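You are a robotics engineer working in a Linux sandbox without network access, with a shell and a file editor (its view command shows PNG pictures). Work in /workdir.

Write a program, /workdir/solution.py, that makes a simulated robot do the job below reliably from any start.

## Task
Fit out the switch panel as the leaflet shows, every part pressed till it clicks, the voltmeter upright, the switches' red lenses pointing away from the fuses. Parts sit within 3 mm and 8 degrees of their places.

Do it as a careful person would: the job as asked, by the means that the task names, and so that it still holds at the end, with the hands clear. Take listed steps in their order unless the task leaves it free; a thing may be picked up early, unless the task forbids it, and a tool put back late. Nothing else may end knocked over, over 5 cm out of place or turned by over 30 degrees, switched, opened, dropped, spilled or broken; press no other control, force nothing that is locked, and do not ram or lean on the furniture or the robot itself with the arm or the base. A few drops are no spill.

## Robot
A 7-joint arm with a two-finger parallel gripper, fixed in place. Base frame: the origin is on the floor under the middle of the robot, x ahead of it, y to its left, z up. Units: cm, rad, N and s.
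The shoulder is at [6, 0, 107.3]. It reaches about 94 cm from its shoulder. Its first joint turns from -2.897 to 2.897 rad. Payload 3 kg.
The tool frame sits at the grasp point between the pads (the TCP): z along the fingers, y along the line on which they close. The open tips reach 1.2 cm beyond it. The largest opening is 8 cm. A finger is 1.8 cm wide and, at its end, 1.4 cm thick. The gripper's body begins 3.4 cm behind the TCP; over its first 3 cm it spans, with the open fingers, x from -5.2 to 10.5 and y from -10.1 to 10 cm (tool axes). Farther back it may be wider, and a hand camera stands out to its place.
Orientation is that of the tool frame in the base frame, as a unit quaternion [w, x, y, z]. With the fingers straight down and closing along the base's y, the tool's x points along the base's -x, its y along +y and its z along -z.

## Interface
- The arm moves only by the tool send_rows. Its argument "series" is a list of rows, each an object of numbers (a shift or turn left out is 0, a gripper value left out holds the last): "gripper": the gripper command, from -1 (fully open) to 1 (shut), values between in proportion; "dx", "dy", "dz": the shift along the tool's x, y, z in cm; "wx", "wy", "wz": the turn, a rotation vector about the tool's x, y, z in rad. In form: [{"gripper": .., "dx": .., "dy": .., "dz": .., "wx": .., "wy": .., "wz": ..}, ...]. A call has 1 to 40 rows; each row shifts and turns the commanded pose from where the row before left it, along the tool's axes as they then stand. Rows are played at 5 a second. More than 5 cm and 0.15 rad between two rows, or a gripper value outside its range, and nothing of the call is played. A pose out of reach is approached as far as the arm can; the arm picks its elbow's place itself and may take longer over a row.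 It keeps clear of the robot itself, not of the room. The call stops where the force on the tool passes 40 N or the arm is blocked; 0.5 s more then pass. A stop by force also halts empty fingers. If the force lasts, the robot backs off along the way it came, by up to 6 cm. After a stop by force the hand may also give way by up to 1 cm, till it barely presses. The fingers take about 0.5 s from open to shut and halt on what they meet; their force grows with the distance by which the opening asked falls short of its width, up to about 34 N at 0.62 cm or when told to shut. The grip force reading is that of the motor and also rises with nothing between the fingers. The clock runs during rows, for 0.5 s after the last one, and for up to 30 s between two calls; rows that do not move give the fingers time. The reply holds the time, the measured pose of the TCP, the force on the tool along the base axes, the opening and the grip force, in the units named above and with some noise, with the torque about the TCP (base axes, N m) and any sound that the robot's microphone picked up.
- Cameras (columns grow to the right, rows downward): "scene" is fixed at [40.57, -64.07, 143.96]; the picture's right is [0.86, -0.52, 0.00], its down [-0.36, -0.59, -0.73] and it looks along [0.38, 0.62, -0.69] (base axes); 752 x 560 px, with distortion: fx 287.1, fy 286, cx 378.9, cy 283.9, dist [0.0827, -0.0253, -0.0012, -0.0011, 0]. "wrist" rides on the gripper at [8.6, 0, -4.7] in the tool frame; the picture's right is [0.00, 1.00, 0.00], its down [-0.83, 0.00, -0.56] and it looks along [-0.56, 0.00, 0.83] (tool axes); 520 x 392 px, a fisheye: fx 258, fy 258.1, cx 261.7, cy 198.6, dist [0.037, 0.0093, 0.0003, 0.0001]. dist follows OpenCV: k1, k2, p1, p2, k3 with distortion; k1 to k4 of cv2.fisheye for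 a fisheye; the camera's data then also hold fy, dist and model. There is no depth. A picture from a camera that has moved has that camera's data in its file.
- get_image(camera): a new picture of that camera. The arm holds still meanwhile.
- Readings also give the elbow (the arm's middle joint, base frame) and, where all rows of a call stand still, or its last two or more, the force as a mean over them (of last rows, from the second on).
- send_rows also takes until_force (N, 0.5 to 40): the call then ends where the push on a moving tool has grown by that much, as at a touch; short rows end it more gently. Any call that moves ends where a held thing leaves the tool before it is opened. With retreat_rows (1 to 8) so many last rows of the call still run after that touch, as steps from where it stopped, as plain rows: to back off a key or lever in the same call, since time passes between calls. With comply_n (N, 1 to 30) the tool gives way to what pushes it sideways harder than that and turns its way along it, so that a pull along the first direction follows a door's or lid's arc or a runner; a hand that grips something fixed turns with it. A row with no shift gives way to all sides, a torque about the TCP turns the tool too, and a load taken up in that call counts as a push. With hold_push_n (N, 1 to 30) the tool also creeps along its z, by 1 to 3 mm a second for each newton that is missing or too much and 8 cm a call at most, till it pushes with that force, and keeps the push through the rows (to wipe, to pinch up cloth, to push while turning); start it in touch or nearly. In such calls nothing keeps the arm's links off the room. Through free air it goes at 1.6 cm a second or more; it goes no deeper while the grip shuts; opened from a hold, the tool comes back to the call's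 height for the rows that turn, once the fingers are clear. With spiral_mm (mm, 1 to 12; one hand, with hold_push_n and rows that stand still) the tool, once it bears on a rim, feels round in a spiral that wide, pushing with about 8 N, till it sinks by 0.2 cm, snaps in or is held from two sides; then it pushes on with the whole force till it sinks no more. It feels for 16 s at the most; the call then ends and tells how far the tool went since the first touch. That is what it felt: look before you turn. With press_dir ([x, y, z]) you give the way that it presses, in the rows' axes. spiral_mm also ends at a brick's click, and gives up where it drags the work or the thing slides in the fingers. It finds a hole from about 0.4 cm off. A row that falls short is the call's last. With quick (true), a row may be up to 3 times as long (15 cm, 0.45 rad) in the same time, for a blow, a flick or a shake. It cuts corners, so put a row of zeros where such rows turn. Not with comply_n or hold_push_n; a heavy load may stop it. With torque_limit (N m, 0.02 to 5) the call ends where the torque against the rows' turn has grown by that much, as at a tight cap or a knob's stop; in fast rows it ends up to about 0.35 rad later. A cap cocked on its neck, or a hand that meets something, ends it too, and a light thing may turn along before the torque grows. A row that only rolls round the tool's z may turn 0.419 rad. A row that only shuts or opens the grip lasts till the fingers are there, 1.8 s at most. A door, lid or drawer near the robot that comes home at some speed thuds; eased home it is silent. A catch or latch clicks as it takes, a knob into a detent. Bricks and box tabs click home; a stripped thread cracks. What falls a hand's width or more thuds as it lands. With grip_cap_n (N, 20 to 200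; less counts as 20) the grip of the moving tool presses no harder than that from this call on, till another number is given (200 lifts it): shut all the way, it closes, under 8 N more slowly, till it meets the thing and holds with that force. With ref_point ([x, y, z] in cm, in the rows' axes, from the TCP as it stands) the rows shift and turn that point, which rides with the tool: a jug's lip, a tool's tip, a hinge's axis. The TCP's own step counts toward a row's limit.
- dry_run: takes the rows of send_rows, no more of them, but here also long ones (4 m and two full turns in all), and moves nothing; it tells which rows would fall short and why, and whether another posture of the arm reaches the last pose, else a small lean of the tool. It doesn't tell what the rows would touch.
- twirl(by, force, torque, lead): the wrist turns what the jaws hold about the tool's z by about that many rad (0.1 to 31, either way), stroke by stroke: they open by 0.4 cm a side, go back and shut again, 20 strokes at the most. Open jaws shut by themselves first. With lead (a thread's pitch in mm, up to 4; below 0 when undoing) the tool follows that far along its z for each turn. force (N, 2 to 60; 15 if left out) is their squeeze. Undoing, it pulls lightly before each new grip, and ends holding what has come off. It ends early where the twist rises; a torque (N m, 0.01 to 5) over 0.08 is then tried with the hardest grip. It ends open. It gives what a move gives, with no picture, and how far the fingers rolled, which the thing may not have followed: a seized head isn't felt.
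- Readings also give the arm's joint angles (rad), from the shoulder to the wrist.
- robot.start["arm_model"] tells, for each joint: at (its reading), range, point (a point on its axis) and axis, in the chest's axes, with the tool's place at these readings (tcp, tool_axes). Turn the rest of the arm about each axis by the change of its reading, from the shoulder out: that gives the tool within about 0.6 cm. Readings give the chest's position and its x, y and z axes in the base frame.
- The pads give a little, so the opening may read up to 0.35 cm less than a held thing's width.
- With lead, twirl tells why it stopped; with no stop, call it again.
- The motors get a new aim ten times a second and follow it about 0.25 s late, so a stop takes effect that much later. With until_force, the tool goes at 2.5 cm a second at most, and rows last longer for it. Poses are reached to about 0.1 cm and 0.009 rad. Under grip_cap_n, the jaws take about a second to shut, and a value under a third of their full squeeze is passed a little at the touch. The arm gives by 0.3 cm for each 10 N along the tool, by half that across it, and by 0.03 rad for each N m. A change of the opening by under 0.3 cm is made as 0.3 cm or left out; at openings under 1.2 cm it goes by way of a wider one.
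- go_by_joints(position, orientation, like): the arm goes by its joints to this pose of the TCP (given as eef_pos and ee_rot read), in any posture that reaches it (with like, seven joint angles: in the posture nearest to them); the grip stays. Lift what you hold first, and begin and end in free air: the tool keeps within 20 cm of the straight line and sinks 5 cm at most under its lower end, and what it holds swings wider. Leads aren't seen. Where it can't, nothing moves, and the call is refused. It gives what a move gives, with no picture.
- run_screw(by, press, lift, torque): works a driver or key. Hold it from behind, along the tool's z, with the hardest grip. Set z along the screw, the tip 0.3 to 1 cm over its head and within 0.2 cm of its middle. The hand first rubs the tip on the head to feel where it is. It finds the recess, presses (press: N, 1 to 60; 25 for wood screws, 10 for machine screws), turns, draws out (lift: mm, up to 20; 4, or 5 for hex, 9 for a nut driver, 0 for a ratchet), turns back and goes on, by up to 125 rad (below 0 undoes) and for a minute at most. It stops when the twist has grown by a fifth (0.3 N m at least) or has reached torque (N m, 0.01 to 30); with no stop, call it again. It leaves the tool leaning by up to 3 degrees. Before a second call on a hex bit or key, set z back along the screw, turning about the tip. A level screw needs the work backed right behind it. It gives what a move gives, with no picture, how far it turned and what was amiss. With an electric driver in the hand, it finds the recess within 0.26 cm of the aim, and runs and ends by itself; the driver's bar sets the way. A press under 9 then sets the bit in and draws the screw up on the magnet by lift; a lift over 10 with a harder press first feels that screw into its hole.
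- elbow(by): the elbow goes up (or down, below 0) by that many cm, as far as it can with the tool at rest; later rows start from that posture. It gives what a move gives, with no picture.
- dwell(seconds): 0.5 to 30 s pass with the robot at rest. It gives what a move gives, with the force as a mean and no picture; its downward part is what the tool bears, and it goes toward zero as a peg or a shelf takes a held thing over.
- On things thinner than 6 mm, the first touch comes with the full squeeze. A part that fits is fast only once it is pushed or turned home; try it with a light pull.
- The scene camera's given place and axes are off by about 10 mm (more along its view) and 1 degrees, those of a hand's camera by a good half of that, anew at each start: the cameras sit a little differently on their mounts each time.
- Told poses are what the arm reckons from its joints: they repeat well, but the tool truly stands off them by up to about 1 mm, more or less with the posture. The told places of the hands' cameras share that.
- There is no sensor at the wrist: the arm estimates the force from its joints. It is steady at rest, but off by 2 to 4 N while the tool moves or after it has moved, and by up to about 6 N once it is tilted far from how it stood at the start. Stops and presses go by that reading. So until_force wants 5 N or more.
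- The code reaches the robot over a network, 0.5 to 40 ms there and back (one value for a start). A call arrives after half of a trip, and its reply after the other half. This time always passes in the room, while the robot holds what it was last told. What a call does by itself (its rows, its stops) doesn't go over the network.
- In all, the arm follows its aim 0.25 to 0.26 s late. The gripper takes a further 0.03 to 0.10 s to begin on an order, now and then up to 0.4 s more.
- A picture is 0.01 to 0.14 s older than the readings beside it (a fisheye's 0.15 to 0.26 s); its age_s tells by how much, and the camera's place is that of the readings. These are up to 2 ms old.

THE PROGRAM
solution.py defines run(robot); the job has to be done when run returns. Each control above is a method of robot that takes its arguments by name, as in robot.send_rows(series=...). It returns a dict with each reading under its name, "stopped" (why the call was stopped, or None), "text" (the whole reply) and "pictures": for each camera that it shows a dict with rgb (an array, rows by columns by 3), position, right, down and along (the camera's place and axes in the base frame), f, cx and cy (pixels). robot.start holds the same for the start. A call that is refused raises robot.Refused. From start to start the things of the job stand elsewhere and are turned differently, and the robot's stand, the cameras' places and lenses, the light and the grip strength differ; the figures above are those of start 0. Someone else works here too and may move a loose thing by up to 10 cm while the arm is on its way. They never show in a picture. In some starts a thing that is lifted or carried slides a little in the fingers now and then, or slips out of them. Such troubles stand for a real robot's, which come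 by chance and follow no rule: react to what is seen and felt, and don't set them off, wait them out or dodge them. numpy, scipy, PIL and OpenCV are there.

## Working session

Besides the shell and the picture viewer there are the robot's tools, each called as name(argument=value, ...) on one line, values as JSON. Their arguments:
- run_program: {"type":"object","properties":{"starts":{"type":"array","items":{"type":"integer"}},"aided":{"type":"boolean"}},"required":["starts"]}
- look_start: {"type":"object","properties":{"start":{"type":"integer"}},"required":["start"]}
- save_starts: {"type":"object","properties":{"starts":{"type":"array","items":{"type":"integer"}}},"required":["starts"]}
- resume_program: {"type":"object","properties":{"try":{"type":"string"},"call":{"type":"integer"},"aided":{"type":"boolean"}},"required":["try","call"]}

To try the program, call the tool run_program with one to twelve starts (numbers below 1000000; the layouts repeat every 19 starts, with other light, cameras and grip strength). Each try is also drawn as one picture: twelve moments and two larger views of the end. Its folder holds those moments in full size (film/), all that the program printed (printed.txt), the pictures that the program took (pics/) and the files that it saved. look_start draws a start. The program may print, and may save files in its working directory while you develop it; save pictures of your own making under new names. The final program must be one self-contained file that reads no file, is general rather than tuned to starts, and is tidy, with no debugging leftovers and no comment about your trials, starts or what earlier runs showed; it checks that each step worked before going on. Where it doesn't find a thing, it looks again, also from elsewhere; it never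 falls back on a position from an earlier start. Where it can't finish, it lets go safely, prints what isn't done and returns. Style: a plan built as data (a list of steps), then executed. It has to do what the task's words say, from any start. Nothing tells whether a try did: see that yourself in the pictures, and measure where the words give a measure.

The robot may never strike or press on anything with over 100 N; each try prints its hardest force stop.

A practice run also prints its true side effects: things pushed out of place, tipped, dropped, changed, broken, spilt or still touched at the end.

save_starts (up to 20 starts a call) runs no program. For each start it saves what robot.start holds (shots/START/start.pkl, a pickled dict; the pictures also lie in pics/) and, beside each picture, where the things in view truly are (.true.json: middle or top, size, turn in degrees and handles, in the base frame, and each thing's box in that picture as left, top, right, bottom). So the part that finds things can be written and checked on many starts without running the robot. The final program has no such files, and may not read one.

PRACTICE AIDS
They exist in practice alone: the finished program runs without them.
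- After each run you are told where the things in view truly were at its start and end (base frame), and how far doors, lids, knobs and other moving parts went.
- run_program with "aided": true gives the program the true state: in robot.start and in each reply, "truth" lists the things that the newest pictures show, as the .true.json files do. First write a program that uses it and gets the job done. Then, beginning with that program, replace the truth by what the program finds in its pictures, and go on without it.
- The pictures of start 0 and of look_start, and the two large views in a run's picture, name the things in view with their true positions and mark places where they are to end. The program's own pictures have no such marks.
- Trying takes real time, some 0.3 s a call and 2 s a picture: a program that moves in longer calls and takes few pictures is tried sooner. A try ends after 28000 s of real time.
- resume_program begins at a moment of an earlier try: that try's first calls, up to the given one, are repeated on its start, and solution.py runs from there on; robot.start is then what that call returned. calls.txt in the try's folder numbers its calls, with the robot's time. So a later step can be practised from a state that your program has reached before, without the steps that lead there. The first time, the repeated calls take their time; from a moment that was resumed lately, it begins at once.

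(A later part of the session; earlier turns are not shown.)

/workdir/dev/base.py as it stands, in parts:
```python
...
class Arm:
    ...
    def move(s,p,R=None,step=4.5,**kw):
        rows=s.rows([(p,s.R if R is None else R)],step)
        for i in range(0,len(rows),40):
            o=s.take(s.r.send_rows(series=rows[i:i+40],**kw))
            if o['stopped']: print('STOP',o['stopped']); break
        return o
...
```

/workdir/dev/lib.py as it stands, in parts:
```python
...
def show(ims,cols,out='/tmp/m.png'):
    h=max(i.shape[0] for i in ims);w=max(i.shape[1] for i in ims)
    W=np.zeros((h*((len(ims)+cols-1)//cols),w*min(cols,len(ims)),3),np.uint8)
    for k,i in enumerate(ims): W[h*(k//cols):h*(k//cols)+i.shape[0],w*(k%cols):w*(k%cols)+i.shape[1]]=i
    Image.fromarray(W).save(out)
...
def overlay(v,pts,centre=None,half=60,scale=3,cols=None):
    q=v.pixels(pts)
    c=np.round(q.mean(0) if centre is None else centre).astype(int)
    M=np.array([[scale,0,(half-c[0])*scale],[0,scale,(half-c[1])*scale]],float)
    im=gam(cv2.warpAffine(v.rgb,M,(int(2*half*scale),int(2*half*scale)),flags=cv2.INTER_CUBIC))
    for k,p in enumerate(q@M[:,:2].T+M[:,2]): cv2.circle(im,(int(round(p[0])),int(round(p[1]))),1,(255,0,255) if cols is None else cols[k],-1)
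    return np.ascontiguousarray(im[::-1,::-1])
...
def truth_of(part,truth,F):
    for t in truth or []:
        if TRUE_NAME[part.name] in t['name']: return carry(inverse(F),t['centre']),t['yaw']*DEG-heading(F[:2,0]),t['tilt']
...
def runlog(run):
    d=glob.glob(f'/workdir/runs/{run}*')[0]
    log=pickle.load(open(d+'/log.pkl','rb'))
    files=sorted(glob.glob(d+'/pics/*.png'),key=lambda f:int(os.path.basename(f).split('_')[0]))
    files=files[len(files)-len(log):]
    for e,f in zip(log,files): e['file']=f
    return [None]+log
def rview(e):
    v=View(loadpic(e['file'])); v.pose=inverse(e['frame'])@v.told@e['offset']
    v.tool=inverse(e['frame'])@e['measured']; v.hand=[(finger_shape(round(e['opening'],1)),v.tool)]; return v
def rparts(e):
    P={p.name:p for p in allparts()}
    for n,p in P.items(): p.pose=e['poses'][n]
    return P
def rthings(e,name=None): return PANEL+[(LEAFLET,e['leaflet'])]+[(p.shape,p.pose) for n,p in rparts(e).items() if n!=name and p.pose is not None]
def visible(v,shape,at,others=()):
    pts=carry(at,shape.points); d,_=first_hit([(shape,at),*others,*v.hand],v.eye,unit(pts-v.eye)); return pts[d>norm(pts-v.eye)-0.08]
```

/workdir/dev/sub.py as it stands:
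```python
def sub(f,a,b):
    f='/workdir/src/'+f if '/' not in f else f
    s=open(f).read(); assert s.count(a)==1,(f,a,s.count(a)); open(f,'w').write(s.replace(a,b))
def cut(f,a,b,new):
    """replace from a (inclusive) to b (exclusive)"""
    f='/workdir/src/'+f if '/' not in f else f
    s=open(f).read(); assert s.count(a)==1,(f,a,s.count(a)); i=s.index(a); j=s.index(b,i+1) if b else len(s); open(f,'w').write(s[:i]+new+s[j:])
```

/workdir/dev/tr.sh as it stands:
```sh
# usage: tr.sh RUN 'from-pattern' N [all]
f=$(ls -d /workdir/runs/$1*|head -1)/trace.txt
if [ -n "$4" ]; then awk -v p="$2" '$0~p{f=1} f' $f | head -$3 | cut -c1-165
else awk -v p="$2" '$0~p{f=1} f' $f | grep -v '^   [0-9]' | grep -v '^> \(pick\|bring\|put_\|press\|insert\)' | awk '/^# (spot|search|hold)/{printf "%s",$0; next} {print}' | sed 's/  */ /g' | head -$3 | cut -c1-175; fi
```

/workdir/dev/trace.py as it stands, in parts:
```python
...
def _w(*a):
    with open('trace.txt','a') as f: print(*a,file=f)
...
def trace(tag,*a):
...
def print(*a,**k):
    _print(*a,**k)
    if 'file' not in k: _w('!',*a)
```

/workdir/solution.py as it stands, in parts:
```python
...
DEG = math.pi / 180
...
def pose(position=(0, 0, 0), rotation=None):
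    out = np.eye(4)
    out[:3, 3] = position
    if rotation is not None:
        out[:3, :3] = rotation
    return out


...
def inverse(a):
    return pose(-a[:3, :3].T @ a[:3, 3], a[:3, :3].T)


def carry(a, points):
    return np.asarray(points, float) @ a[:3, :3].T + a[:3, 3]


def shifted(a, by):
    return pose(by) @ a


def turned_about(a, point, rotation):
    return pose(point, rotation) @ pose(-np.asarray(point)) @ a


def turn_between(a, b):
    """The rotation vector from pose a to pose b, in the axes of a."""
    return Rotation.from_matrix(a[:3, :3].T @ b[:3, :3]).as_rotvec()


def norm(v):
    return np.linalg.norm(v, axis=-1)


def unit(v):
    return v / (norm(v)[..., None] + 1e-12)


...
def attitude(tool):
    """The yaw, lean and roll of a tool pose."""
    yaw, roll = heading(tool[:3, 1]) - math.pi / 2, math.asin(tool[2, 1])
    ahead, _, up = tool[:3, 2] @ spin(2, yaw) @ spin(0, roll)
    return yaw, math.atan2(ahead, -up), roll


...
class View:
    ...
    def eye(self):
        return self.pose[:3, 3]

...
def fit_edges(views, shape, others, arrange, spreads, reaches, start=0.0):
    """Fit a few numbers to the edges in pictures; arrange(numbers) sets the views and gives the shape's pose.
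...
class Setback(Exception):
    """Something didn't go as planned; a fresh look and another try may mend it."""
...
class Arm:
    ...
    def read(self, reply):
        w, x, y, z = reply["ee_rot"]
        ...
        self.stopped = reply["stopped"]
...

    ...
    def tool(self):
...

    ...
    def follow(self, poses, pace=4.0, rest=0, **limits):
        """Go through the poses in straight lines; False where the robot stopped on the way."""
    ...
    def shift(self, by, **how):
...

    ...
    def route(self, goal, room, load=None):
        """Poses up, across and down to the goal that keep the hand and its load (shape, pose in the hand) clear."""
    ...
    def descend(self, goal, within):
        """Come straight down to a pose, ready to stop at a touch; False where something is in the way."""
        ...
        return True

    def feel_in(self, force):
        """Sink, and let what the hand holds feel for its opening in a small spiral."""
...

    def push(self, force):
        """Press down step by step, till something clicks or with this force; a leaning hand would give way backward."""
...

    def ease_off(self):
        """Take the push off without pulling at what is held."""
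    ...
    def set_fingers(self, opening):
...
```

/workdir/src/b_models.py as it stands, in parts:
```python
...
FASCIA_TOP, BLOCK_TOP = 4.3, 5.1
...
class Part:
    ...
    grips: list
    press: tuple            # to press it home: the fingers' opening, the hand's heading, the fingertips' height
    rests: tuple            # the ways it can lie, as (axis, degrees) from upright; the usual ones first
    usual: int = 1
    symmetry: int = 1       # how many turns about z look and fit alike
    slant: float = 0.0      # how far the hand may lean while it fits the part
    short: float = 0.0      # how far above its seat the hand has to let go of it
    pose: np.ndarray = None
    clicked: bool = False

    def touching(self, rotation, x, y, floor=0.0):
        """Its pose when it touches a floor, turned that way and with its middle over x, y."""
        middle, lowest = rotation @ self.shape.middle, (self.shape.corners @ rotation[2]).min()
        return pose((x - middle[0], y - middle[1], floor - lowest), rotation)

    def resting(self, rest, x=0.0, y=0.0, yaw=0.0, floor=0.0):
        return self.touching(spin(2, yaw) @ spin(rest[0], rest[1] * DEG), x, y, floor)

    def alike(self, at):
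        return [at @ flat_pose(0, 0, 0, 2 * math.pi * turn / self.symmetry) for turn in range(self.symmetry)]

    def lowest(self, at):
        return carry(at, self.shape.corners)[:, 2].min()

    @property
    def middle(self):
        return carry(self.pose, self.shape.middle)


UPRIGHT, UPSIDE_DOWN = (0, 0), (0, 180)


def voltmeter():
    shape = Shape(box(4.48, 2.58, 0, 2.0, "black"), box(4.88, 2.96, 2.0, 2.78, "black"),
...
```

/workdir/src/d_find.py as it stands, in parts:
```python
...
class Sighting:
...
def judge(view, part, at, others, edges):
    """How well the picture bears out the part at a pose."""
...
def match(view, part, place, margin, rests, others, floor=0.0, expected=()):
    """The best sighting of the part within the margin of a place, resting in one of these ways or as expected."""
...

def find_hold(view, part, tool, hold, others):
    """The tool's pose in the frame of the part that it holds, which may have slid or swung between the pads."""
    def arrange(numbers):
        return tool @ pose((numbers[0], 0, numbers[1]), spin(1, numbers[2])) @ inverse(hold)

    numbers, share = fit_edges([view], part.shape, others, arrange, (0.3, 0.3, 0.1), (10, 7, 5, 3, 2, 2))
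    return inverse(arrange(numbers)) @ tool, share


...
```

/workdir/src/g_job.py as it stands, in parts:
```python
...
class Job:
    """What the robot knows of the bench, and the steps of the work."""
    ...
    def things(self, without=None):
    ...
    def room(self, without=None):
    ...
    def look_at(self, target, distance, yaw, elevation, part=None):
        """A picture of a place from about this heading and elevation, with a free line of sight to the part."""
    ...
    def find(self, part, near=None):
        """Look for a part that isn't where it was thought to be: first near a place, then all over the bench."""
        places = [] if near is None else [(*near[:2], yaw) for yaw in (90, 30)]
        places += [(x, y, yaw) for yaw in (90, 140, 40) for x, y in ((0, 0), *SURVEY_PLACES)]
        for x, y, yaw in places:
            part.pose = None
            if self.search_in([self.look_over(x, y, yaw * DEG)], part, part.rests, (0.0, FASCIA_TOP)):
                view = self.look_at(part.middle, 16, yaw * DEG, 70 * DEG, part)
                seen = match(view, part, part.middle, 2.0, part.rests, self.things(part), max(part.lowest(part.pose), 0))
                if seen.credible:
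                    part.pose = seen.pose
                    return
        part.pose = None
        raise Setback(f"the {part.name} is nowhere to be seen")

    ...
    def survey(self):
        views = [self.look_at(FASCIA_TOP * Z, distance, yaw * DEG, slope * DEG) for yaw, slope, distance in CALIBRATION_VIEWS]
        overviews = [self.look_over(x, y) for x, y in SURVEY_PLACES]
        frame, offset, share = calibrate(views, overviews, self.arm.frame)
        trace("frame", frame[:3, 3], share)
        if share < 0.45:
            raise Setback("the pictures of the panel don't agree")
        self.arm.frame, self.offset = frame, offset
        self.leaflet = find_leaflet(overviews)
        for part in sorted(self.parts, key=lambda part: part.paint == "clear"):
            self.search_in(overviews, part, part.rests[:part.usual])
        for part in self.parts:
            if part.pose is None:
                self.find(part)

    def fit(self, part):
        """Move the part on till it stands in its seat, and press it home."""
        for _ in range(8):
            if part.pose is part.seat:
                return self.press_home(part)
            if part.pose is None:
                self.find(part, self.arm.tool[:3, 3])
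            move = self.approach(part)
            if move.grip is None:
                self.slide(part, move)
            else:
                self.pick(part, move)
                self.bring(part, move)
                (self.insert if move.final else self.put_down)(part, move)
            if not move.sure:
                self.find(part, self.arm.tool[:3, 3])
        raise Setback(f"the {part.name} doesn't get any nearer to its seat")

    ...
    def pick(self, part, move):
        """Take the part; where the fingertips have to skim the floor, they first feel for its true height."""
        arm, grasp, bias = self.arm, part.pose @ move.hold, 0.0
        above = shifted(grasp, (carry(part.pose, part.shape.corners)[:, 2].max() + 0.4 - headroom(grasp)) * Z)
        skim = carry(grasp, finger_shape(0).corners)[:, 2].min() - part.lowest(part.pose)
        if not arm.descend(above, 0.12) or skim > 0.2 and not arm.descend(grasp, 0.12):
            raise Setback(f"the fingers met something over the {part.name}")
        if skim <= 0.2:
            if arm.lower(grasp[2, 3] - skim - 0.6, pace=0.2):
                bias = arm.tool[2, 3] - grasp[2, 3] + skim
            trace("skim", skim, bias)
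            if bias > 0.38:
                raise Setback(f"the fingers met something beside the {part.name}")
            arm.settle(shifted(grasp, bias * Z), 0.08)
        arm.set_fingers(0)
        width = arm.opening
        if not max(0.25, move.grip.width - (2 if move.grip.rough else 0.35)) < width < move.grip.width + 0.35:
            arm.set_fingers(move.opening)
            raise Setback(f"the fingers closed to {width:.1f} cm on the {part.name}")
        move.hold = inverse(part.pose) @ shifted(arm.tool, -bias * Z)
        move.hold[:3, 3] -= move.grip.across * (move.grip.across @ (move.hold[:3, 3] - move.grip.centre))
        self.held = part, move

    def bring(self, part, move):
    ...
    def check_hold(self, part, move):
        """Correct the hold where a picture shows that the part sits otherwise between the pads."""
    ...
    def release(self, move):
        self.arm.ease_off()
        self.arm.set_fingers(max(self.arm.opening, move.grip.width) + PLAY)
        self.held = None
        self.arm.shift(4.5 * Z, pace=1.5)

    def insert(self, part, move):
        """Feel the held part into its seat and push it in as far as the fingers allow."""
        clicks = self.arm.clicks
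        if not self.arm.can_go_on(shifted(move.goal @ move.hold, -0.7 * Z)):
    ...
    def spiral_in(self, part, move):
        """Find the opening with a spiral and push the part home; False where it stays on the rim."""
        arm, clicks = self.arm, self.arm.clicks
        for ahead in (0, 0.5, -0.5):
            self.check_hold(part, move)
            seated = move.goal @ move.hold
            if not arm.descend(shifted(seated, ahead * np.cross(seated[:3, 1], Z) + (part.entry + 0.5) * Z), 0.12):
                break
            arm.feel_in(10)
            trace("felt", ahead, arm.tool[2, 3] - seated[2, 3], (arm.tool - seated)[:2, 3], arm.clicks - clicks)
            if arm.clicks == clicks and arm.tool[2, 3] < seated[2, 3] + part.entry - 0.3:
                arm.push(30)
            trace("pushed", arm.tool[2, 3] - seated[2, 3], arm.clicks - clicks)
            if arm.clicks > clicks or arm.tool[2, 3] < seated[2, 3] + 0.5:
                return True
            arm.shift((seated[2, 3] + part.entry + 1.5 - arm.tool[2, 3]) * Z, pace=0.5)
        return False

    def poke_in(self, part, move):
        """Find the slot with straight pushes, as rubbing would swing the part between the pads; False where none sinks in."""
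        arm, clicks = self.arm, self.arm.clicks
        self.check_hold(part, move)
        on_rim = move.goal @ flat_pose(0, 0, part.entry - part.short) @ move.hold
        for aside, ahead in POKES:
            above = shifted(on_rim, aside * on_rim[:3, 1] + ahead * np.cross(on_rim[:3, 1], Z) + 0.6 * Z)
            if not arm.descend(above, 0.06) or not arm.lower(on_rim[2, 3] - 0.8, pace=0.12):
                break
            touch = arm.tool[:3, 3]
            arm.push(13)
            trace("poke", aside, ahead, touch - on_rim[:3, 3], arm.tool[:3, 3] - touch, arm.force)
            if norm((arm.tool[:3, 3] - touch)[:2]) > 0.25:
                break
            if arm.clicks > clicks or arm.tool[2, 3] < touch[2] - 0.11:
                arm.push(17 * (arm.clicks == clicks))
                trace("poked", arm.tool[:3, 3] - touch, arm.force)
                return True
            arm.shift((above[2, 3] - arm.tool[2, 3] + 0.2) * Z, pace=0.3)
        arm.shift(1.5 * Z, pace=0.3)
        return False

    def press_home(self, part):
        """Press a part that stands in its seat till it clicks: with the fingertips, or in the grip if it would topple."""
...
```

```bash
cd /workdir; export OMP_NUM_THREADS=1 OPENBLAS_NUM_THREADS=1; cat > /tmp/e.py <<'P'
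exec(open('/workdir/dev/sub.py').read())
sub('b_models.py','''    clicked: bool = False
''','''    clicked: bool = False
    jammed: bool = False
''')
sub('b_models.py','''    @property
    def middle(self):
        return carry(self.pose, self.shape.middle)
''','''    @property
    def middle(self):
        return carry(self.pose, self.shape.middle)

    @property
    def stands_in_seat(self):
        return any(norm((at - self.seat)[:2, 3]) < 0.3 and at[2, 3] < self.seat[2, 3] + self.entry - 0.4
                   and norm(turn_between(at, self.seat)) < 0.15 for at in self.alike(self.pose))
''')
sub('d_find.py','''def find_hold(view''','''def judge_all(views, part, at, others, spreads, reaches):
    """A sighting of the part in several pictures at once, shifted and turned within the spreads to fit their edges."""
    def arrange(numbers):
        return shifted(turned_about(at, carry(at, part.shape.middle), Rotation.from_rotvec(numbers[3:]).as_matrix()), numbers[:3])

    numbers, share = fit_edges(views, part.shape, others, arrange, spreads, reaches)
    sightings = [judge(view, part, arrange(numbers), others, share) for view in views]
    return Sighting(arrange(numbers), *np.mean([(seen.support, seen.colour, share, seen.exposed) for seen in sightings], 0))


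def match_in_space(views, part, place, others, floor):
    """The best sighting in two pictures from different sides, of a part that may also lean or stand in a hole."""
    guesses = [match(view, part, place, 2.0, part.rests, others, floor) for view in views]
    if part.paint == "clear":
        return max(guesses, key=lambda seen: seen.merit)
    resting = max((judge_all(views, part, seen.pose, others, (0.5, 0.5, 0.002, 0.002, 0.002, 0.3), (4, 2.5, 2)) for seen in guesses),
                  key=lambda seen: seen.merit)
    if resting.edges > 0.7:
        return resting
    middles = [carry(seen.pose, part.shape.middle) for seen in guesses]
    across = [np.eye(3) - np.outer(*[unit(middle - view.eye)] * 2) for middle, view in zip(middles, views)]
    crossing = np.linalg.lstsq(np.concatenate(across), np.concatenate([a @ b for a, b in zip(across, middles)]), rcond=None)[0]
    starts = [shifted(turned_about(seen.pose, middle, Rotation.from_rotvec(0.45 * tilt).as_matrix()), crossing - middle)
              for seen, middle in zip(guesses, middles) for tilt in (0 * X, X, -X, Y, -Y)]
    leaning = max((judge_all(views, part, at, others, (0.6, 0.6, 0.6, 0.4, 0.4, 0.4), (12, 9, 6, 4, 2.5, 2)) for at in starts),
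                  key=lambda seen: seen.merit)
    return leaning if leaning.merit > resting.merit + 0.12 else resting


def find_hold(view''')
sub('g_job.py','''                view = self.look_at(part.middle, 16, yaw * DEG, 70 * DEG, part)
                seen = match(view, part, part.middle, 2.0, part.rests, self.things(part), max(part.lowest(part.pose), 0))
''','''                views = [self.look_at(part.middle, 16, yaw * DEG, 65 * DEG, part)]
                views += [self.look_at(part.middle, 16, attitude(self.arm.tool)[0] + 100 * DEG, 65 * DEG, part)]
                seen = match_in_space(views, part, part.middle, self.things(part), max(part.lowest(part.pose), 0))
                trace("space", part, seen)
''')
sub('g_job.py','''            if part.pose is part.seat:
                return self.press_home(part)
            if part.pose is None:
                self.find(part, self.arm.tool[:3, 3])
''','''            if part.pose is None:
                self.find(part, self.arm.tool[:3, 3])
            if part.stands_in_seat and not part.jammed:
                return self.press_home(part)
''')
sub('g_job.py','''        self.held = part, move
''','''        self.held, part.jammed = (part, move), False
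''')
cut('g_job.py','        for ahead in (0, 0.5, -0.5):','    def poke_in','''        for ahead in np.array([0, 0.14, -0.14, 0.28, -0.28]) * part.shape.radius:
            self.check_hold(part, move)
            seated = move.goal @ move.hold
            if arm.descend(shifted(seated, ahead * np.cross(seated[:3, 1], Z) + (part.entry + 0.5) * Z), 0.12):
                arm.feel_in(10)
                trace("felt", ahead, arm.tool[2, 3] - seated[2, 3], (arm.tool - seated)[:2, 3], arm.clicks - clicks)
                if arm.clicks == clicks and arm.tool[2, 3] < seated[2, 3] + 0.3 + 0.7 * (part.entry - 0.8):
                    arm.push(30)
                trace("pushed", arm.tool[2, 3] - seated[2, 3], arm.clicks - clicks)
                if arm.clicks > clicks or arm.tool[2, 3] < seated[2, 3] + 0.2 * part.entry:
                    return True
            arm.shift((seated[2, 3] + max(part.entry, 2.1) + 1.2 - arm.tool[2, 3]) * Z, pace=0.5)
        return False

''')
sub('g_job.py','''        arm.ease_off()
        arm.set_fingers(opening)
        arm.shift(4 * Z, pace=1.5)
        part.clicked = arm.clicks > clicks
        if not part.clicked:
            part.pose = part.seat if standing else None
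            raise Setback(f"the {part.name} doesn't click" if standing else f"the {part.name} isn't in its seat")
''','''        part.clicked = arm.clicks > clicks or standing and not part.short and abs(arm.tool[2, 3] - tool[2, 3]) < 0.08
        arm.ease_off()
        arm.set_fingers(opening)
        arm.shift(4 * Z, pace=1.5)
        part.pose, part.jammed = (part.seat, False) if part.clicked else (None, True)
        if not part.clicked:
            raise Setback(f"the {part.name} doesn't click")
''')
P
python /tmp/e.py
cat > dev/drop.py <<'P'


# ---- dev: deliberate drops
_D={'rng':None,'count':{}}
_bring=Job.bring
def _dropping(s,part,move):
    import inspect as _i
    if _D['rng'] is None: _D['rng']=np.random.default_rng(int(abs(s.mount[:3,:].sum()*1e6+s.arm.frame[0,3]*1e3))%100000)
    rng=_D['rng']
    if _i.stack()[1].function=='recover' or _D['count'].get(part.name,0)>=1 or rng.random()>(0.9 if move.final else 0.3) or part.name in SPARED: return _bring(s,part,move)
    _D['count'][part.name]=1
    hover = shifted(move.goal @ move.hold, (max(part.entry, 2.1) + 1.2 if move.final else 1.8) * Z)
    path=s.arm.route(hover,s.room(part),(part.shape,inverse(move.hold)))
    if path is None: return _bring(s,part,move)
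    k=rng.integers(1,len(path)+1); s.arm.follow(path[:k]); _w('! DROP',part.name,k,len(path),s.arm.tool[:3,3])
    s.arm.set_fingers(8); s.arm.set_fingers(0)
    raise Setback('deliberate drop')
Job.bring=_dropping
_attempt=attempt
def attempt(job,step,arguments):
    global ATTEMPTS
    ATTEMPTS=4
    if not _attempt(job,step,arguments):
        print('GAVE UP',[a.name for a in arguments])
    return True
SPARED=()
P
cat > dev/builddrop.sh <<'P'
cd /workdir; cat src/[a-z]_*.py dev/trace.py dev/drop.py > solution.py; python -c "import solution"
P
cat > /tmp/a.py <<'P'
exec(open('/workdir/dev/lib.py').read())
L=runlog('039_start4'); ims=[]
for a,b in ((33,36),(34,36),(35,36),(37,39),(38,39),(41,42)):
    e=L[a]; p=rparts(L[36])['yellow switch']; views=[rview(L[a]),rview(L[b])]; t0=time.time()
    s=match_in_space(views,p,p.middle,rthings(e,p.name),FASCIA_TOP); t=truth_of(p,e['truth'],e['frame'])
    print(a,b,'%.2f %.2f %.2f'%(s.colour,s.edges,s.exposed),t[0]-carry(s.pose,p.shape.middle),t[2],math.acos(s.pose[2,2])/DEG,s.pose[:3,3],'%.1fs'%(time.time()-t0))
    ims+=[overlay(v,visible(v,p.shape,s.pose,rthings(e,p.name)),half=55,scale=2.3) for v in views]
show(ims,4)
P
python /tmp/a.py
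```

```text
33 36 0.71 0.82 1.00 [-0.077  0.038 -0.103] 9 13.592694420266858 [-0.75  2.72  3.85] 3.2s
34 36 0.67 0.88 1.00 [-0.063  0.022 -0.103] 9 10.731708699533918 [-0.817  2.641  3.828] 3.4s
35 36 0.61 0.89 1.00 [-0.062 -0.02  -0.278] 9 13.174088732693068 [-0.872  2.765  4.021] 3.1s
37 39 0.86 0.86 1.00 [-0.075  0.114 -0.045] 35 35.76459138199245 [-0.728  3.279  3.614] 4.0s
38 39 0.66 0.65 1.00 [-0.099  0.184 -0.384] 35 33.83714717087201 [-0.791  3.152  3.914] 2.5s
41 42 0.65 0.64 1.00 [-0.142  0.159 -0.467] 35 33.33531072570436 [-0.772  3.235  3.988] 1.9s
```

```bash
cd /workdir; sh dev/builddrop.sh
```

```text
(no output)
```

run_program(starts=[13,0,2,4], aided=true)

```text
start 13: the program ran to its end; ended at 2927 s after 1476 calls; force stops 0; side effects: none; picture: runs/041_start13/film.png
truly, at the start (base frame, cm): battery voltmeter middle [41.4, 26.6, 75.4], turned -57.0 degrees; round charger middle [30.1, 41.7, 75.7], turned -177.0 degrees; yellow rocker switch middle [71.7, 23.2, 75.2], turned 107.0 degrees; green rocker switch middle [53.6, 26.3, 75.2], turned -98.0 degrees; white rocker switch middle [80.9, 33.6, 75.2], turned 137.0 degrees; orange blade fuse middle [37.0, 46.2, 74.3], turned -112.0 degrees; red blade fuse middle [36.1, 33.1, 74.3], turned -82.0 degrees; blue blade fuse middle [68.8, 41.8, 74.3], turned -81.0 degrees; clear fuse cover middle [58.9, 14.7, 75.2], turned -70.0 degrees; black dust cap middle [30.3, 58.5, 75.0], turned -64.0 degrees; swivel spout middle [22.1, 53.9, 79.3], turned -45.0 degrees; red inlet valve middle [19.8, 59.4, 76.0], turned -45.0 degrees; yellow outlet valve middle [16.3, 62.9, 76.0], turned -45.0 degrees; switch panel fascia middle [56.6, 38.2, 78.2], turned -45.0 degrees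; black riser middle [26.9, 67.9, 76.6], turned -45.0 degrees
truly, at the end (base frame, cm): battery voltmeter middle [54.0, 44.6, 77.7], turned -45.0 degrees; round charger middle [50.3, 40.9, 77.5], turned 135.0 degrees; yellow rocker switch middle [57.7, 40.4, 77.9], turned -45.0 degrees; green rocker switch middle [60.5, 37.6, 77.9], turned -45.0 degrees; white rocker switch middle [63.4, 34.7, 77.9], turned -45.0 degrees; orange blade fuse middle [53.6, 36.3, 79.4], turned 133.0 degrees; red blade fuse middle [56.5, 33.4, 79.4], turned -45.0 degrees; blue blade fuse middle [59.3, 30.6, 79.4], turned -45.0 degrees; clear fuse cover middle [65.6, 17.1, 75.4], turned -161.0 degrees; black dust cap middle [38.3, 51.6, 76.2], turned -5.0 degrees; switch panel fascia middle [56.6, 38.1, 78.2], turned -45.0 degrees; leaflet middle [64.1, 65.3, 87.3], turned -47.0 degrees; swivel spout middle [22.1, 53.9, 79.3], turned -45.0 degrees; walnut wedge middle [83.6, 9.3, 75.1], turned 45.0 degrees; walnut wedge middle [89.9, 15.7, 75.1], turned 45.0 degrees
Setback: deliberate drop.
Setback: deliberate drop.
Setback: deliberate drop.
Setback: deliberate drop.
Setback: deliberate drop.
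Setback: deliberate drop.
Setback: deliberate drop.
Setback: deliberate drop.
Setback: deliberate drop.
Setback: there is no way to take the dust cap.
Setback: there is no way to take the dust cap.
Setback: there is no way to take the dust cap.
GAVE UP ['dust cap']
Setback: deliberate drop.
Setback: the fuse cover doesn't enter its seat.
Setback: the fuse cover doesn't enter its seat.
Setback: the fuse cover doesn't enter its seat.
GAVE UP ['fuse cover']
The panel is fitted out.
unfitted ['dust cap', 'fuse cover'] calls 1476 cpu 1645

start 0: the program ran to its end; ended at 1304 s after 960 calls; force stops 0; side effects: none; picture: runs/041_start0/film.png
truly, at the start (base frame, cm): battery voltmeter middle [59.3, 11.9, 75.4], turned 42.0 degrees; round charger middle [82.1, -19.3, 75.7], turned 61.0 degrees; yellow rocker switch middle [55.4, -27.6, 75.2], turned 167.0 degrees; green rocker switch middle [73.7, -24.6, 75.2], turned -94.0 degrees; white rocker switch middle [73.6, -35.2, 75.2], turned -147.0 degrees; orange blade fuse middle [86.4, -27.3, 74.3], turned -141.0 degrees; red blade fuse middle [68.2, 16.6, 74.3], turned 170.0 degrees; blue blade fuse middle [68.2, -25.1, 74.3], turned 25.0 degrees; clear fuse cover middle [57.2, -14.4, 75.2], turned -46.0 degrees; black dust cap middle [84.1, -9.0, 75.0], turned 6.0 degrees; swivel spout middle [58.7, 27.5, 79.3], turned -90.0 degrees; switch panel fascia middle [72.0, -8.0, 78.2], turned -90.0 degrees
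truly, at the end (base frame, cm): battery voltmeter middle [74.7, -1.6, 77.7], turned -90.0 degrees; yellow rocker switch middle [74.4, -7.2, 77.9], turned -90.0 degrees; green rocker switch middle [74.4, -11.2, 77.9], turned -90.0 degrees; white rocker switch middle [74.4, -15.2, 77.9], turned -90.0 degrees; orange blade fuse middle [68.6, -7.2, 79.4], turned 89.0 degrees; red blade fuse middle [68.6, -11.2, 79.4], turned -90.0 degrees; blue blade fuse middle [68.6, -15.2, 79.5], turned -90.0 degrees; clear fuse cover middle [68.6, -11.2, 79.6], turned -90.0 degrees; black dust cap middle [69.5, -1.5, 79.5], turned 9.0 degrees; switch panel fascia middle [72.0, -8.0, 78.2], turned -90.0 degrees; leaflet middle [101.5, -12.9, 87.3], turned -92.0 degrees; swivel spout middle [58.7, 27.5, 79.3], turned -90.0 degrees; walnut wedge middle [70.7, -47.5, 75.1], turned 0.0 degrees; walnut wedge middle [79.7, -47.5, 75.1], turned 0.0 degrees
Setback: deliberate drop.
Setback: deliberate drop.
Setback: deliberate drop.
Setback: deliberate drop.
Setback: deliberate drop.
Setback: deliberate drop.
Setback: deliberate drop.
Setback: deliberate drop.
The panel is fitted out.
unfitted [] calls 960 cpu 187

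start 2: the program ran to its end; ended at 2025 s after 1329 calls; force stops 0; side effects: fuse cover on the floor; picture: runs/041_start2/film.png
truly, at the start (base frame, cm): battery voltmeter middle [68.3, 25.1, 75.4], turned -53.0 degrees; round charger middle [85.2, 3.8, 75.7], turned 140.0 degrees; yellow rocker switch middle [72.3, -25.1, 75.2], turned 103.0 degrees; green rocker switch middle [54.1, -0.7, 75.2], turned -86.0 degrees; white rocker switch middle [56.2, -22.6, 75.2], turned 30.0 degrees; orange blade fuse middle [83.8, -5.1, 74.3], turned 149.0 degrees; red blade fuse middle [70.6, 13.1, 74.3], turned -59.0 degrees; blue blade fuse middle [84.1, -18.5, 74.3], turned -93.0 degrees; clear fuse cover middle [57.5, -16.0, 75.2], turned 3.0 degrees; black dust cap middle [80.2, 16.9, 75.0], turned -153.0 degrees
truly, at the end (base frame, cm): battery voltmeter middle [74.7, 3.4, 77.7], turned -90.0 degrees; yellow rocker switch middle [74.4, -2.2, 77.9], turned -90.0 degrees; green rocker switch middle [74.4, -6.2, 77.9], turned -90.0 degrees; white rocker switch middle [74.4, -10.2, 77.9], turned -90.0 degrees; orange blade fuse middle [68.6, -2.2, 79.4], turned -90.0 degrees; red blade fuse middle [68.6, -6.2, 79.4], turned 89.0 degrees; blue blade fuse middle [68.6, -10.2, 79.4], turned -90.0 degrees; clear fuse cover middle [32.4, -32.9, 1.2], turned -116.0 degrees; black dust cap middle [69.5, 3.4, 79.5], turned -165.0 degrees; switch panel fascia middle [72.0, -3.0, 78.2], turned -90.0 degrees; leaflet middle [100.4, 1.1, 87.3], turned -93.0 degrees; swivel spout middle [58.7, 32.5, 79.3], turned -90.0 degrees; walnut wedge middle [70.7, -42.5, 75.1], turned 0.0 degrees; walnut wedge middle [79.7, -42.5, 75.1], turned 0.0 degrees
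Setback: deliberate drop.
Setback: deliberate drop.
Setback: deliberate drop.
Setback: deliberate drop.
Setback: deliberate drop.
Setback: deliberate drop.
Setback: deliberate drop.
Setback: deliberate drop.
Setback: deliberate drop.
Setback: the fuse cover is nowhere to be seen.
Setback: the fuse cover is nowhere to be seen.
Setback: the fuse cover is nowhere to be seen.
GAVE UP ['fuse cover']
The panel is fitted out.
unfitted ['fuse cover'] calls 1329 cpu 525

start 4: the program ran to its end; ended at 2691 s after 1753 calls; force stops 1, the hardest at 40 N; side effects: none; picture: runs/041_start4/film.png
truly, at the start (base frame, cm): battery voltmeter middle [30.3, 72.7, 75.4], turned -41.0 degrees; round charger middle [8.1, 68.6, 75.7], turned 113.0 degrees; yellow rocker switch middle [43.7, 37.4, 75.2], turned -92.0 degrees; green rocker switch middle [26.1, 38.5, 75.2], turned 122.0 degrees; white rocker switch middle [39.3, 62.1, 75.3], turned 78.0 degrees; orange blade fuse middle [35.2, 31.1, 74.3], turned 43.0 degrees; red blade fuse middle [24.3, 43.7, 74.3], turned 152.0 degrees; blue blade fuse middle [19.1, 69.3, 74.3], turned -144.0 degrees; clear fuse cover middle [50.6, 60.4, 75.2], turned 42.0 degrees; black dust cap middle [14.7, 47.1, 75.0], turned -172.0 degrees; swivel spout middle [-2.7, 71.6, 79.3], turned -45.0 degrees; red inlet valve middle [-5.0, 77.1, 76.0], turned -45.0 degrees
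truly, at the end (base frame, cm): battery voltmeter middle [29.2, 62.4, 77.7], turned -45.0 degrees; round charger middle [18.8, 65.6, 75.7], turned -168.0 degrees; yellow rocker switch middle [32.9, 58.2, 77.9], turned -45.0 degrees; green rocker switch middle [35.8, 55.4, 77.9], turned -45.0 degrees; white rocker switch middle [38.6, 52.6, 77.9], turned -45.0 degrees; orange blade fuse middle [28.9, 54.1, 79.4], turned -45.0 degrees; red blade fuse middle [31.6, 51.3, 79.5], turned -46.0 degrees; blue blade fuse middle [34.5, 48.5, 79.5], turned -46.0 degrees; clear fuse cover middle [41.6, 70.4, 75.4], turned 13.0 degrees; black dust cap middle [26.2, 58.9, 79.3], turned -168.0 degrees; switch panel fascia middle [31.8, 55.9, 78.2], turned -45.0 degrees; leaflet middle [42.5, 88.5, 87.3], turned -37.0 degrees; swivel spout middle [-2.7, 71.6, 79.3], turned -45.0 degrees; walnut wedge middle [58.8, 27.0, 75.1], turned 45.0 degrees; walnut wedge middle [65.2, 33.4, 75.1], turned 45.0 degrees
Setback: deliberate drop.
Setback: the charger is nowhere to be seen.
Setback: the charger is nowhere to be seen.
Setback: the charger is nowhere to be seen.
GAVE UP ['charger']
Setback: deliberate drop.
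Setback: deliberate drop.
Setback: deliberate drop.
Setback: deliberate drop.
Setback: deliberate drop.
Setback: the arm was stopped on its way (stopped in row 3: the held thing left the tool; the commanded pose is now the measured one).
Setback: the arm was stopped on its way (stopped in row 31: the held thing left the tool; the commanded pose is now the measured one).
Setback: deliberate drop.
Setback: deliberate drop.
Setback: deliberate drop.
Setback: the dust cap doesn't click.
Setback: the dust cap doesn't click.
Setback: the dust cap doesn't click.
GAVE UP ['dust cap']
Setback: deliberate drop.
Setback: the fingers closed to 2.8 cm on the fuse cover.
Setback: the fingers closed to 0.0 cm on the fuse cover.
Setback: the fingers closed to 0.0 cm on the fuse cover.
GAVE UP ['fuse cover']
The panel is fitted out.
unfitted ['charger', 'dust cap', 'fuse cover'] calls 1753 cpu 805
```

```bash
cd /workdir; sh dev/tr.sh 041_start13 'DROP dust' 34; echo; sh dev/tr.sh 041_start4 'DROP charger' 26
```

```text
! DROP dust cap 7 9 [-10.16 -2.65 10.25]
! Setback: deliberate drop.
> recover
> find dust cap
# search dust cap [-20.21 -2.21 1.05] yaw -3.8 true-est [ 0.02 0.03 -0.05] tyaw -131 tilt 180
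# space dust cap 
 [sup 17.1 col 0.91 edge 0.88 exp 1.00] [-20.24 -2.19 1.05] yaw -4.8 true-est [ 0.04 0.01 -0.05] tyaw -131 tilt 180
> approach dust cap
# plan dust cap stage w4.42 o5.82 rough False merit 1.9 pick [-230. -45. 0.] place [-50. 45. -0.] at [-22.68 -2.2 2.21] hold [-0.96 -0.96 0.49]
# spot dust cap [sup 16.3 col 0.91 edge 0.92 exp 1.00] [-20.21 -2.16 1.05] yaw -0.0 true-est [ 0.01 -0.01 -0.05] tyaw -131 tilt 180
# skim 0.13 0.03
> find dust cap
# search dust cap [-22.73 -3.03 1.47] yaw 37.6 true-est [ 0.34 -0.35 0.73] tyaw 40 tilt 90
# space dust cap 
 [sup 8.3 col 0.80 edge 0.57 exp 1.00] [-22.66 -3.29 2.01] yaw 31.3 true-est [ 0.27 -0.09 0.19] tyaw 40 tilt 90
> approach dust cap
# plan dust cap stage w4.42 o5.82 rough False merit 1.9 pick [-239. 30. -0.] place [-233. -39. 4.] at [-22.47 -2.37 1.63] hold [-0. 0. 0.55]
# spot dust cap [sup 41.0 col 0.93 edge 0.70 exp 1.00] [-23.32 -1.91 1.51] yaw -143.2 true-est [ 0.93 -1.47 0.69] tyaw 40 tilt 90
# plan dust cap stage w4.42 o5.82 rough False merit 0.7 pick [-233. -45. 0.] place [-53. 45. 0.] at [-22.51 -2.32 1.78] hold [0. 1.47 1.02]
# spot dust cap [sup 5.7 col 0.38 edge 0.21 exp 1.00] [-22.82 -2.54 1.09] yaw -0.0 true-est [ 0.43 -0.84 1.11] tyaw 40 tilt 90
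# spot dust cap [sup 6.0 col 0.40 edge 0.47 exp 1.00] [-22.83 -2.78 1.51] yaw 57.3 true-est [ 0.44 -0.59 0.69] tyaw 40 tilt 90
# spot dust cap [sup 5.7 col 0.37 edge 0.30 exp 1.00] [-23.17 -2.97 1.09] yaw 0.0 true-est [ 0.78 -0.41 1.11] tyaw 40 tilt 90
# plan dust cap stage w4.42 o5.82 rough False merit -0.5 pick [-225. 35. 0.] place [ 36. -54. -9.] at [-23.33 -9.46 1.8 ] hold [-0.02 0.84 0.04]
# spot dust cap [sup 41.7 col 0.92 edge 0.47 exp 1.00] [-23.43 -2.23 1.51] yaw -123.9 true-est [ 1.05 -1.14 0.69] tyaw 40 tilt 90
# spot dust cap [sup 7.2 col 0.49 edge 0.50 exp 1.00] [-22.75 -2.9 1.51] yaw 55.0 true-est [ 0.36 -0.48 0.69] tyaw 40 tilt 90
# spot dust cap [sup 5.0 col 0.32 edge 0.40 exp 1.00] [-22.91 -2.9 1.51] yaw 52.7 true-est [ 0.52 -0.48 0.69] tyaw 40 tilt 90
# plan dust cap stage w4.42 o5.82 rough False merit 0.9 pick [-214. -55. -0.] place [56. 35. 0.] at [-22.47 -3.7 1.78] hold [-0. 0.09 0.43]
# spot dust cap [sup 5.7 col 0.37 edge 0.38 exp 1.00] [-23.22 -2.92 1.09] yaw -0.0 true-est [ 0.83 -0.46 1.11] tyaw 40 tilt 90
# spot dust cap [sup 6.4 col 0.43 edge 0.37 exp 1.00] [-22.78 -2.99 1.51] yaw 41.7 true-est [ 0.39 -0.39 0.69] tyaw 40 tilt 90
# spot dust cap [sup 5.0 col 0.31 edge 0.40 exp 1.00] [-23.1 -2.77 1.51] yaw -135.2 true-est [ 0.71 -0.6 0.69] tyaw 40 tilt 90
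# plan dust cap stage w4.42 o5.82 rough False merit 0.2 pick [-216. 35. -0.] place [-207. -54. 9.] at [-22.75 -2.57 1.8 ] hold [0.02 0.84 0.04]
# spot dust cap [sup 45.1 col 0.91 edge 0.53 exp 1.00] [-24.36 -2.32 1.51] yaw -119.4 true-est [ 1.97 -1.06 0.69] tyaw 40 tilt 90
# spot dust cap [sup 7.4 col 0.50 edge 0.53 exp 1.00] [-22.77 -3.03 1.51] yaw 44.5 true-est [ 0.38 -0.35 0.69] tyaw 40 tilt 90
# spot dust cap [sup 5.2 col 0.34 edge 0.44 exp 1.00] [-23.16 -2.87 1.09] yaw 0.0 true-est [ 0.77 -0.51 1.11] tyaw 40 tilt 90

! DROP charger 15 30 [-15.96 -5.09 9.41]
! Setback: deliberate drop.
> recover
> find charger
# search charger None# search charger None# search charger None# search charger None# search charger None# search charger None# search charger None# search charger None# searc
# space charger 
 [sup -0.8 col -0.40 edge 0.65 exp 0.42] [-1.08 -2.48 3.65] yaw 11.3 true-est [-15.57 0.47 -1.95] tyaw 211 tilt 80
# search charger None# search charger None# search charger None# search charger None# search charger None# search charger None# search charger None# search charger None# searc
# space charger 
 [sup -2.9 col -0.54 edge 0.29 exp 1.00] [ 1.37 -2.77 6.01] yaw -87.1 true-est [-18.03 0.76 -4.31] tyaw 211 tilt 80
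# search charger None# search charger None# search charger None# search charger [ 9.38 -1.49 6.01] yaw 99.0 true-est [-26.04 -0.52 -4.31] tyaw 211 tilt 80
# space charger 
 [sup -0.0 col -0.30 edge 0.57 exp 0.40] [ 6.78 -2.54 4.02] yaw -71.6 true-est [-23.44 0.53 -2.32] tyaw 211 tilt 80
# search charger None! Setback: the charger is nowhere to be seen.
> recover
> find charger
# search charger [-3.74 -2.79 6.01] yaw -2.7 true-est [-12.91 0.78 -4.31] tyaw 211 tilt 80
# space charger 
 [sup -1.3 col -0.40 edge 0.38 exp 0.62] [-0.81 -1.77 3.79] yaw 88.4 true-est [-15.84 -0.24 -2.09] tyaw 211 tilt 80
# search charger None# search charger None# search charger None# search charger None# search charger None# search charger None# search charger None# search charger [-3.7 -2.64
# space charger 
 [sup -1.9 col -0.45 edge 0.24 exp 1.00] [-0.8 -2.18 5.03] yaw 63.4 true-est [-15.86 0.17 -3.33] tyaw 211 tilt 80
# search charger None# search charger None# search charger None# search charger None# search charger None# search charger None# search charger None# search charger None# searc
# space charger 
 [sup -2.6 col -0.51 edge 0.40 exp 1.00] [ 1.37 -2.78 5.95] yaw 0.1 true-est [-18.02 0.77 -4.25] tyaw 211 tilt 80
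# search charger None# search charger None# search charger None# search charger None# search charger None! Setback: the charger is nowhere to be seen.
```

```bash
cd /workdir; for s in 13 0 2 4; do echo == $s; grep -A1 "^! DROP\|^# space" runs/041_start$s/trace.txt | awk '/^! DROP/{n=0; printf "\n%s",$0; next} /sup/{if(n++<1) printf " -> %s",$0}' | sed 's/  */ /g; s/! DROP //; s/true-est/err/' | cut -c1-190; done
```

```text
== 13

charger 3 9 [-17.08 -12.28 9.41] -> [sup 9.6 col 0.23 edge 0.77 exp 1.00] [-17.02 -12.57 1.71] yaw 33.4 err [ 0.07 0.07 -0.01] tyaw 215 tilt 0
voltmeter 6 8 [-5.79 -0.9 10.56] -> [sup 16.8 col 0.93 edge 0.91 exp 1.00] [-5.7 -0.93 6.65] yaw -2.1 err [ 0. 0.09 -0.05] tyaw -2 tilt 0
white switch 1 14 [20.31 14.05 7.82] -> [sup 16.7 col 0.90 edge 0.90 exp 1.00] [13.93 14.88 1.2 ] yaw 125.8 err [-0.04 0.04 -0. ] tyaw 126 tilt 85
green switch 36 40 [-20.7 1.11 7.62] -> [sup 14.6 col 0.82 edge 0.93 exp 1.00] [-17.49 7.08 1.2 ] yaw 8.4 err [-0.01 0.07 -0. ] tyaw 8 tilt 85
yellow switch 8 9 [-0.78 2.3 10.73] -> [sup 14.6 col 0.91 edge 0.79 exp 1.00] [0.23 3.04 5.92] yaw 14.9 err [ 0.01 0.09 -0.12] tyaw 16 tilt 61
blue fuse 5 8 [17.9 1.2 7.81] -> [sup 2.8 col 0.89 edge 0.82 exp 1.00] [18. 2.4 0.24] yaw -2.1 err [0.06 0.01 0.06] tyaw -3 tilt 87
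red fuse 41 53 [-0.46 -3.86 9.84] -> [sup 2.6 col 0.80 edge 0.81 exp 1.00] [ -0.32 -11.23 0.24] yaw 108.5 err [ 0.06 -0.01 0.06] tyaw 111 tilt 87
orange fuse 16 16 [-0.79 -2.15 10.13] -> [sup 2.7 col 0.88 edge 0.82 exp 1.00] [ -8.3 -21.08 0.24] yaw 101.7 err [-0.02 0.09 0.06] tyaw -78 tilt 87
dust cap 7 9 [-10.16 -2.65 10.25] -> [sup 17.1 col 0.91 edge 0.88 exp 1.00] [-20.24 -2.19 1.05] yaw -4.8 err [ 0.04 0.01 -0.05] tyaw -131 tilt 180
fuse cover 9 24 [ 12.71 -10.57 9.89] -> [sup 1.1 col 1.12 edge 0.97 exp 1.00] [21.15 -8.21 1.24] yaw 64.0 err [-0.05 -0.06 0.16] tyaw -116 tilt 90
== 0

charger 26 32 [-3.35 -0.41 10.96] -> [sup 10.5 col 0.04 edge 0.60 exp 1.00] [-3.14 -0.21 6.01] yaw 145.6 err [-0.03 -0.01 -0.01] tyaw -34 tilt 0
voltmeter 6 34 [-17.78 -10.28 10.56] -> [sup 16.2 col 0.97 edge 0.99 exp 1.00] [-17.77 -10.42 1.4 ] yaw 167.8 err [-0.1 0. 0. ] tyaw 168 tilt 0
white switch 11 28 [27.45 -4. 4.55] -> [sup 16.3 col 0.92 edge 0.78 exp 1.00] [24.64 -2.31 1.2 ] yaw -31.4 err [-0.01 -0.03 -0. ] tyaw -32 tilt 85
yellow switch 6 10 [ 8.52 -4.6 10.76] -> [sup 12.1 col 0.90 edge 0.82 exp 1.00] [ 8.46 -5.85 6.76] yaw -1.5 err [-0.03 0.02 -0.16] tyaw -0 tilt 28
blue fuse 1 18 [17.95 -3.42 3.14] -> [sup 2.8 col 0.87 edge 0.79 exp 1.00] [17.1 -3.86 0.24] yaw 116.4 err [-0.06 -0.08 0.06] tyaw 118 tilt 87
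red fuse 11 28 [-16.78 0.26 10. ] -> [sup 1.9 col 0.85 edge 0.88 exp 1.00] [-13.16 0.82 0.73] yaw -49.2 err [-0.11 -0.04 -0.03] tyaw -48 tilt 87
orange fuse 3 34 [ 25.32 -14.35 9.99] -> [sup 2.8 col 0.87 edge 0.69 exp 1.00] [ 27.37 -15.51 0.24] yaw -51.3 err [-0.04 -0.03 0.06] tyaw 128 tilt 87
dust cap 6 7 [-6.46 -2.55 10.19] -> [sup 12.6 col 0.76 edge 0.70 exp 1.00] [-6.47 -2.41 5.35] yaw -7.3 err [-0.1 -0.11 0.15] tyaw 99 tilt 0
== 2

charger 2 9 [-6.73 11.15 9.4 ] -> [sup 12.3 col 0.29 edge 0.67 exp 1.00] [-6.75 11.03 1.71] yaw 43.4 err [ 0.09 0.06 -0.01] tyaw 223 tilt 0
voltmeter 3 9 [-19.11 -5.28 10.65] -> [sup 16.2 col 0.58 edge 0.90 exp 1.00] [-18.67 -5. 1.46] yaw -10.0 err [ 0.01 0.1 -0.06] tyaw -10 tilt 84
white switch 29 49 [ 23.95 -14.94 4.53] -> [sup 16.3 col 0.88 edge 0.92 exp 1.00] [ 23.9 -13.49 1.2 ] yaw -93.9 err [ 0.03 0.07 -0. ] tyaw 266 tilt 85
green switch 7 9 [ 6.48 0.17 10.83] -> [sup 11.3 col 0.82 edge 0.78 exp 1.00] [ 6.38 -0.67 6.95] yaw -1.0 err [ 0.05 0.06 -0.05] tyaw -0 tilt 38
blue fuse 39 60 [13.23 -5.01 10.03] -> [sup 2.9 col 0.88 edge 0.86 exp 1.00] [15.75 -4.34 0.24] yaw 128.4 err [0.08 0.03 0.06] tyaw -50 tilt 87
red fuse 12 28 [-14.82 -1.48 10.08] -> [sup 2.4 col 0.75 edge 0.88 exp 1.00] [-17.21 -2.08 0.24] yaw 93.8 err [0.05 0.08 0.06] tyaw -86 tilt 87
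orange fuse 11 59 [ 24.86 -10.95 9.97] -> [sup 2.8 col 0.88 edge 0.83 exp 1.00] [ 26.38 -11.68 0.24] yaw 73.3 err [0.05 0.06 0.06] tyaw 73 tilt 87
dust cap 6 7 [-6.47 -2.53 10.17] -> [sup 12.6 col 0.74 edge 0.74 exp 1.00] [-6.43 -2.5 5.35] yaw -5.1 err [ 0.07 -0.01 0.15] tyaw -75 tilt 0
fuse cover 9 15 [ 6.97 -7.71 9.95] -> [sup 0.4 col 0.37 edge 0.22 exp 1.00] [-8.68 -9.46 1.24] yaw 179.0 err [ 38.6 -30.05 -74.04] tyaw -26 tilt 180
== 4

charger 15 30 [-15.96 -5.09 9.41] -> [sup -0.8 col -0.40 edge 0.65 exp 0.42] [-1.08 -2.48 3.65] yaw 11.3 err [-15.57 0.47 -1.95] tyaw 211 tilt 80
voltmeter 1 5 [-12.95 10.84 9.02] -> [sup 16.9 col 0.98 edge 0.98 exp 1.00] [-12.87 10.91 1.39] yaw 4.3 err [-0.1 0.09 0. ] tyaw 4 tilt 0
white switch 3 27 [26.53 6.71 9.4 ] -> [sup -13.8 col -0.98 edge 0.00 exp 1.00] [25.3 5.42 2.15] yaw 0.0 err [-7.24 -4.97 -0.05] tyaw 167 tilt 81
green switch 23 27 [ 6.13 2.64 10.83] -> [sup 14.5 col 0.84 edge 0.61 exp 1.00] [1.83 3.78 5.5 ] yaw 7.7 err [-0.03 0.07 -0. ] tyaw 8 tilt 85
yellow switch 2 9 [20.41 -1.48 10.92] -> [sup 11.3 col 0.91 edge 0.90 exp 1.00] [20.57 -1.53 1.97] yaw 38.4 err [-0.1 0.14 0.03] tyaw 38 tilt 0
blue fuse 12 15 [ 2.53 -3.97 10.01] -> [sup 2.5 col 0.87 edge 0.74 exp 1.00] [ 4.42 -8.96 0.24] yaw -111.2 err [-0.08 0.08 0.06] tyaw 68 tilt 87
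red fuse 4 11 [ 10.35 -10.88 4.56] -> [sup 2.5 col 0.84 edge 0.69 exp 1.00] [ 10.31 -11.85 0.24] yaw 177.4 err [-0.1 0.07 0.06] tyaw 177 tilt 87
orange fuse 4 54 [ 20.82 -15.19 10.01] -> [sup 2.6 col 0.80 edge 0.80 exp 1.00] [ 4.82 -12.44 0.24] yaw 64.9 err [-0.13 0.09 0.06] tyaw 65 tilt 87
dust cap 6 6 [-6.45 -2.5 10.21] -> [sup 12.7 col 0.78 edge 0.77 exp 1.00] [-5.72 -2.8 5.35] yaw -4.8 err [-0.12 0.01 -0.05] tyaw 223 tilt 0
fuse cover 6 15 [7.51 8.88 9.88] -> [sup 1.0 col 1.01 edge 0.86 exp 1.00] [-3.39 13.91 1.24] yaw 18.5 err [0.04 0.05 0.16] tyaw 18 tilt 90
```

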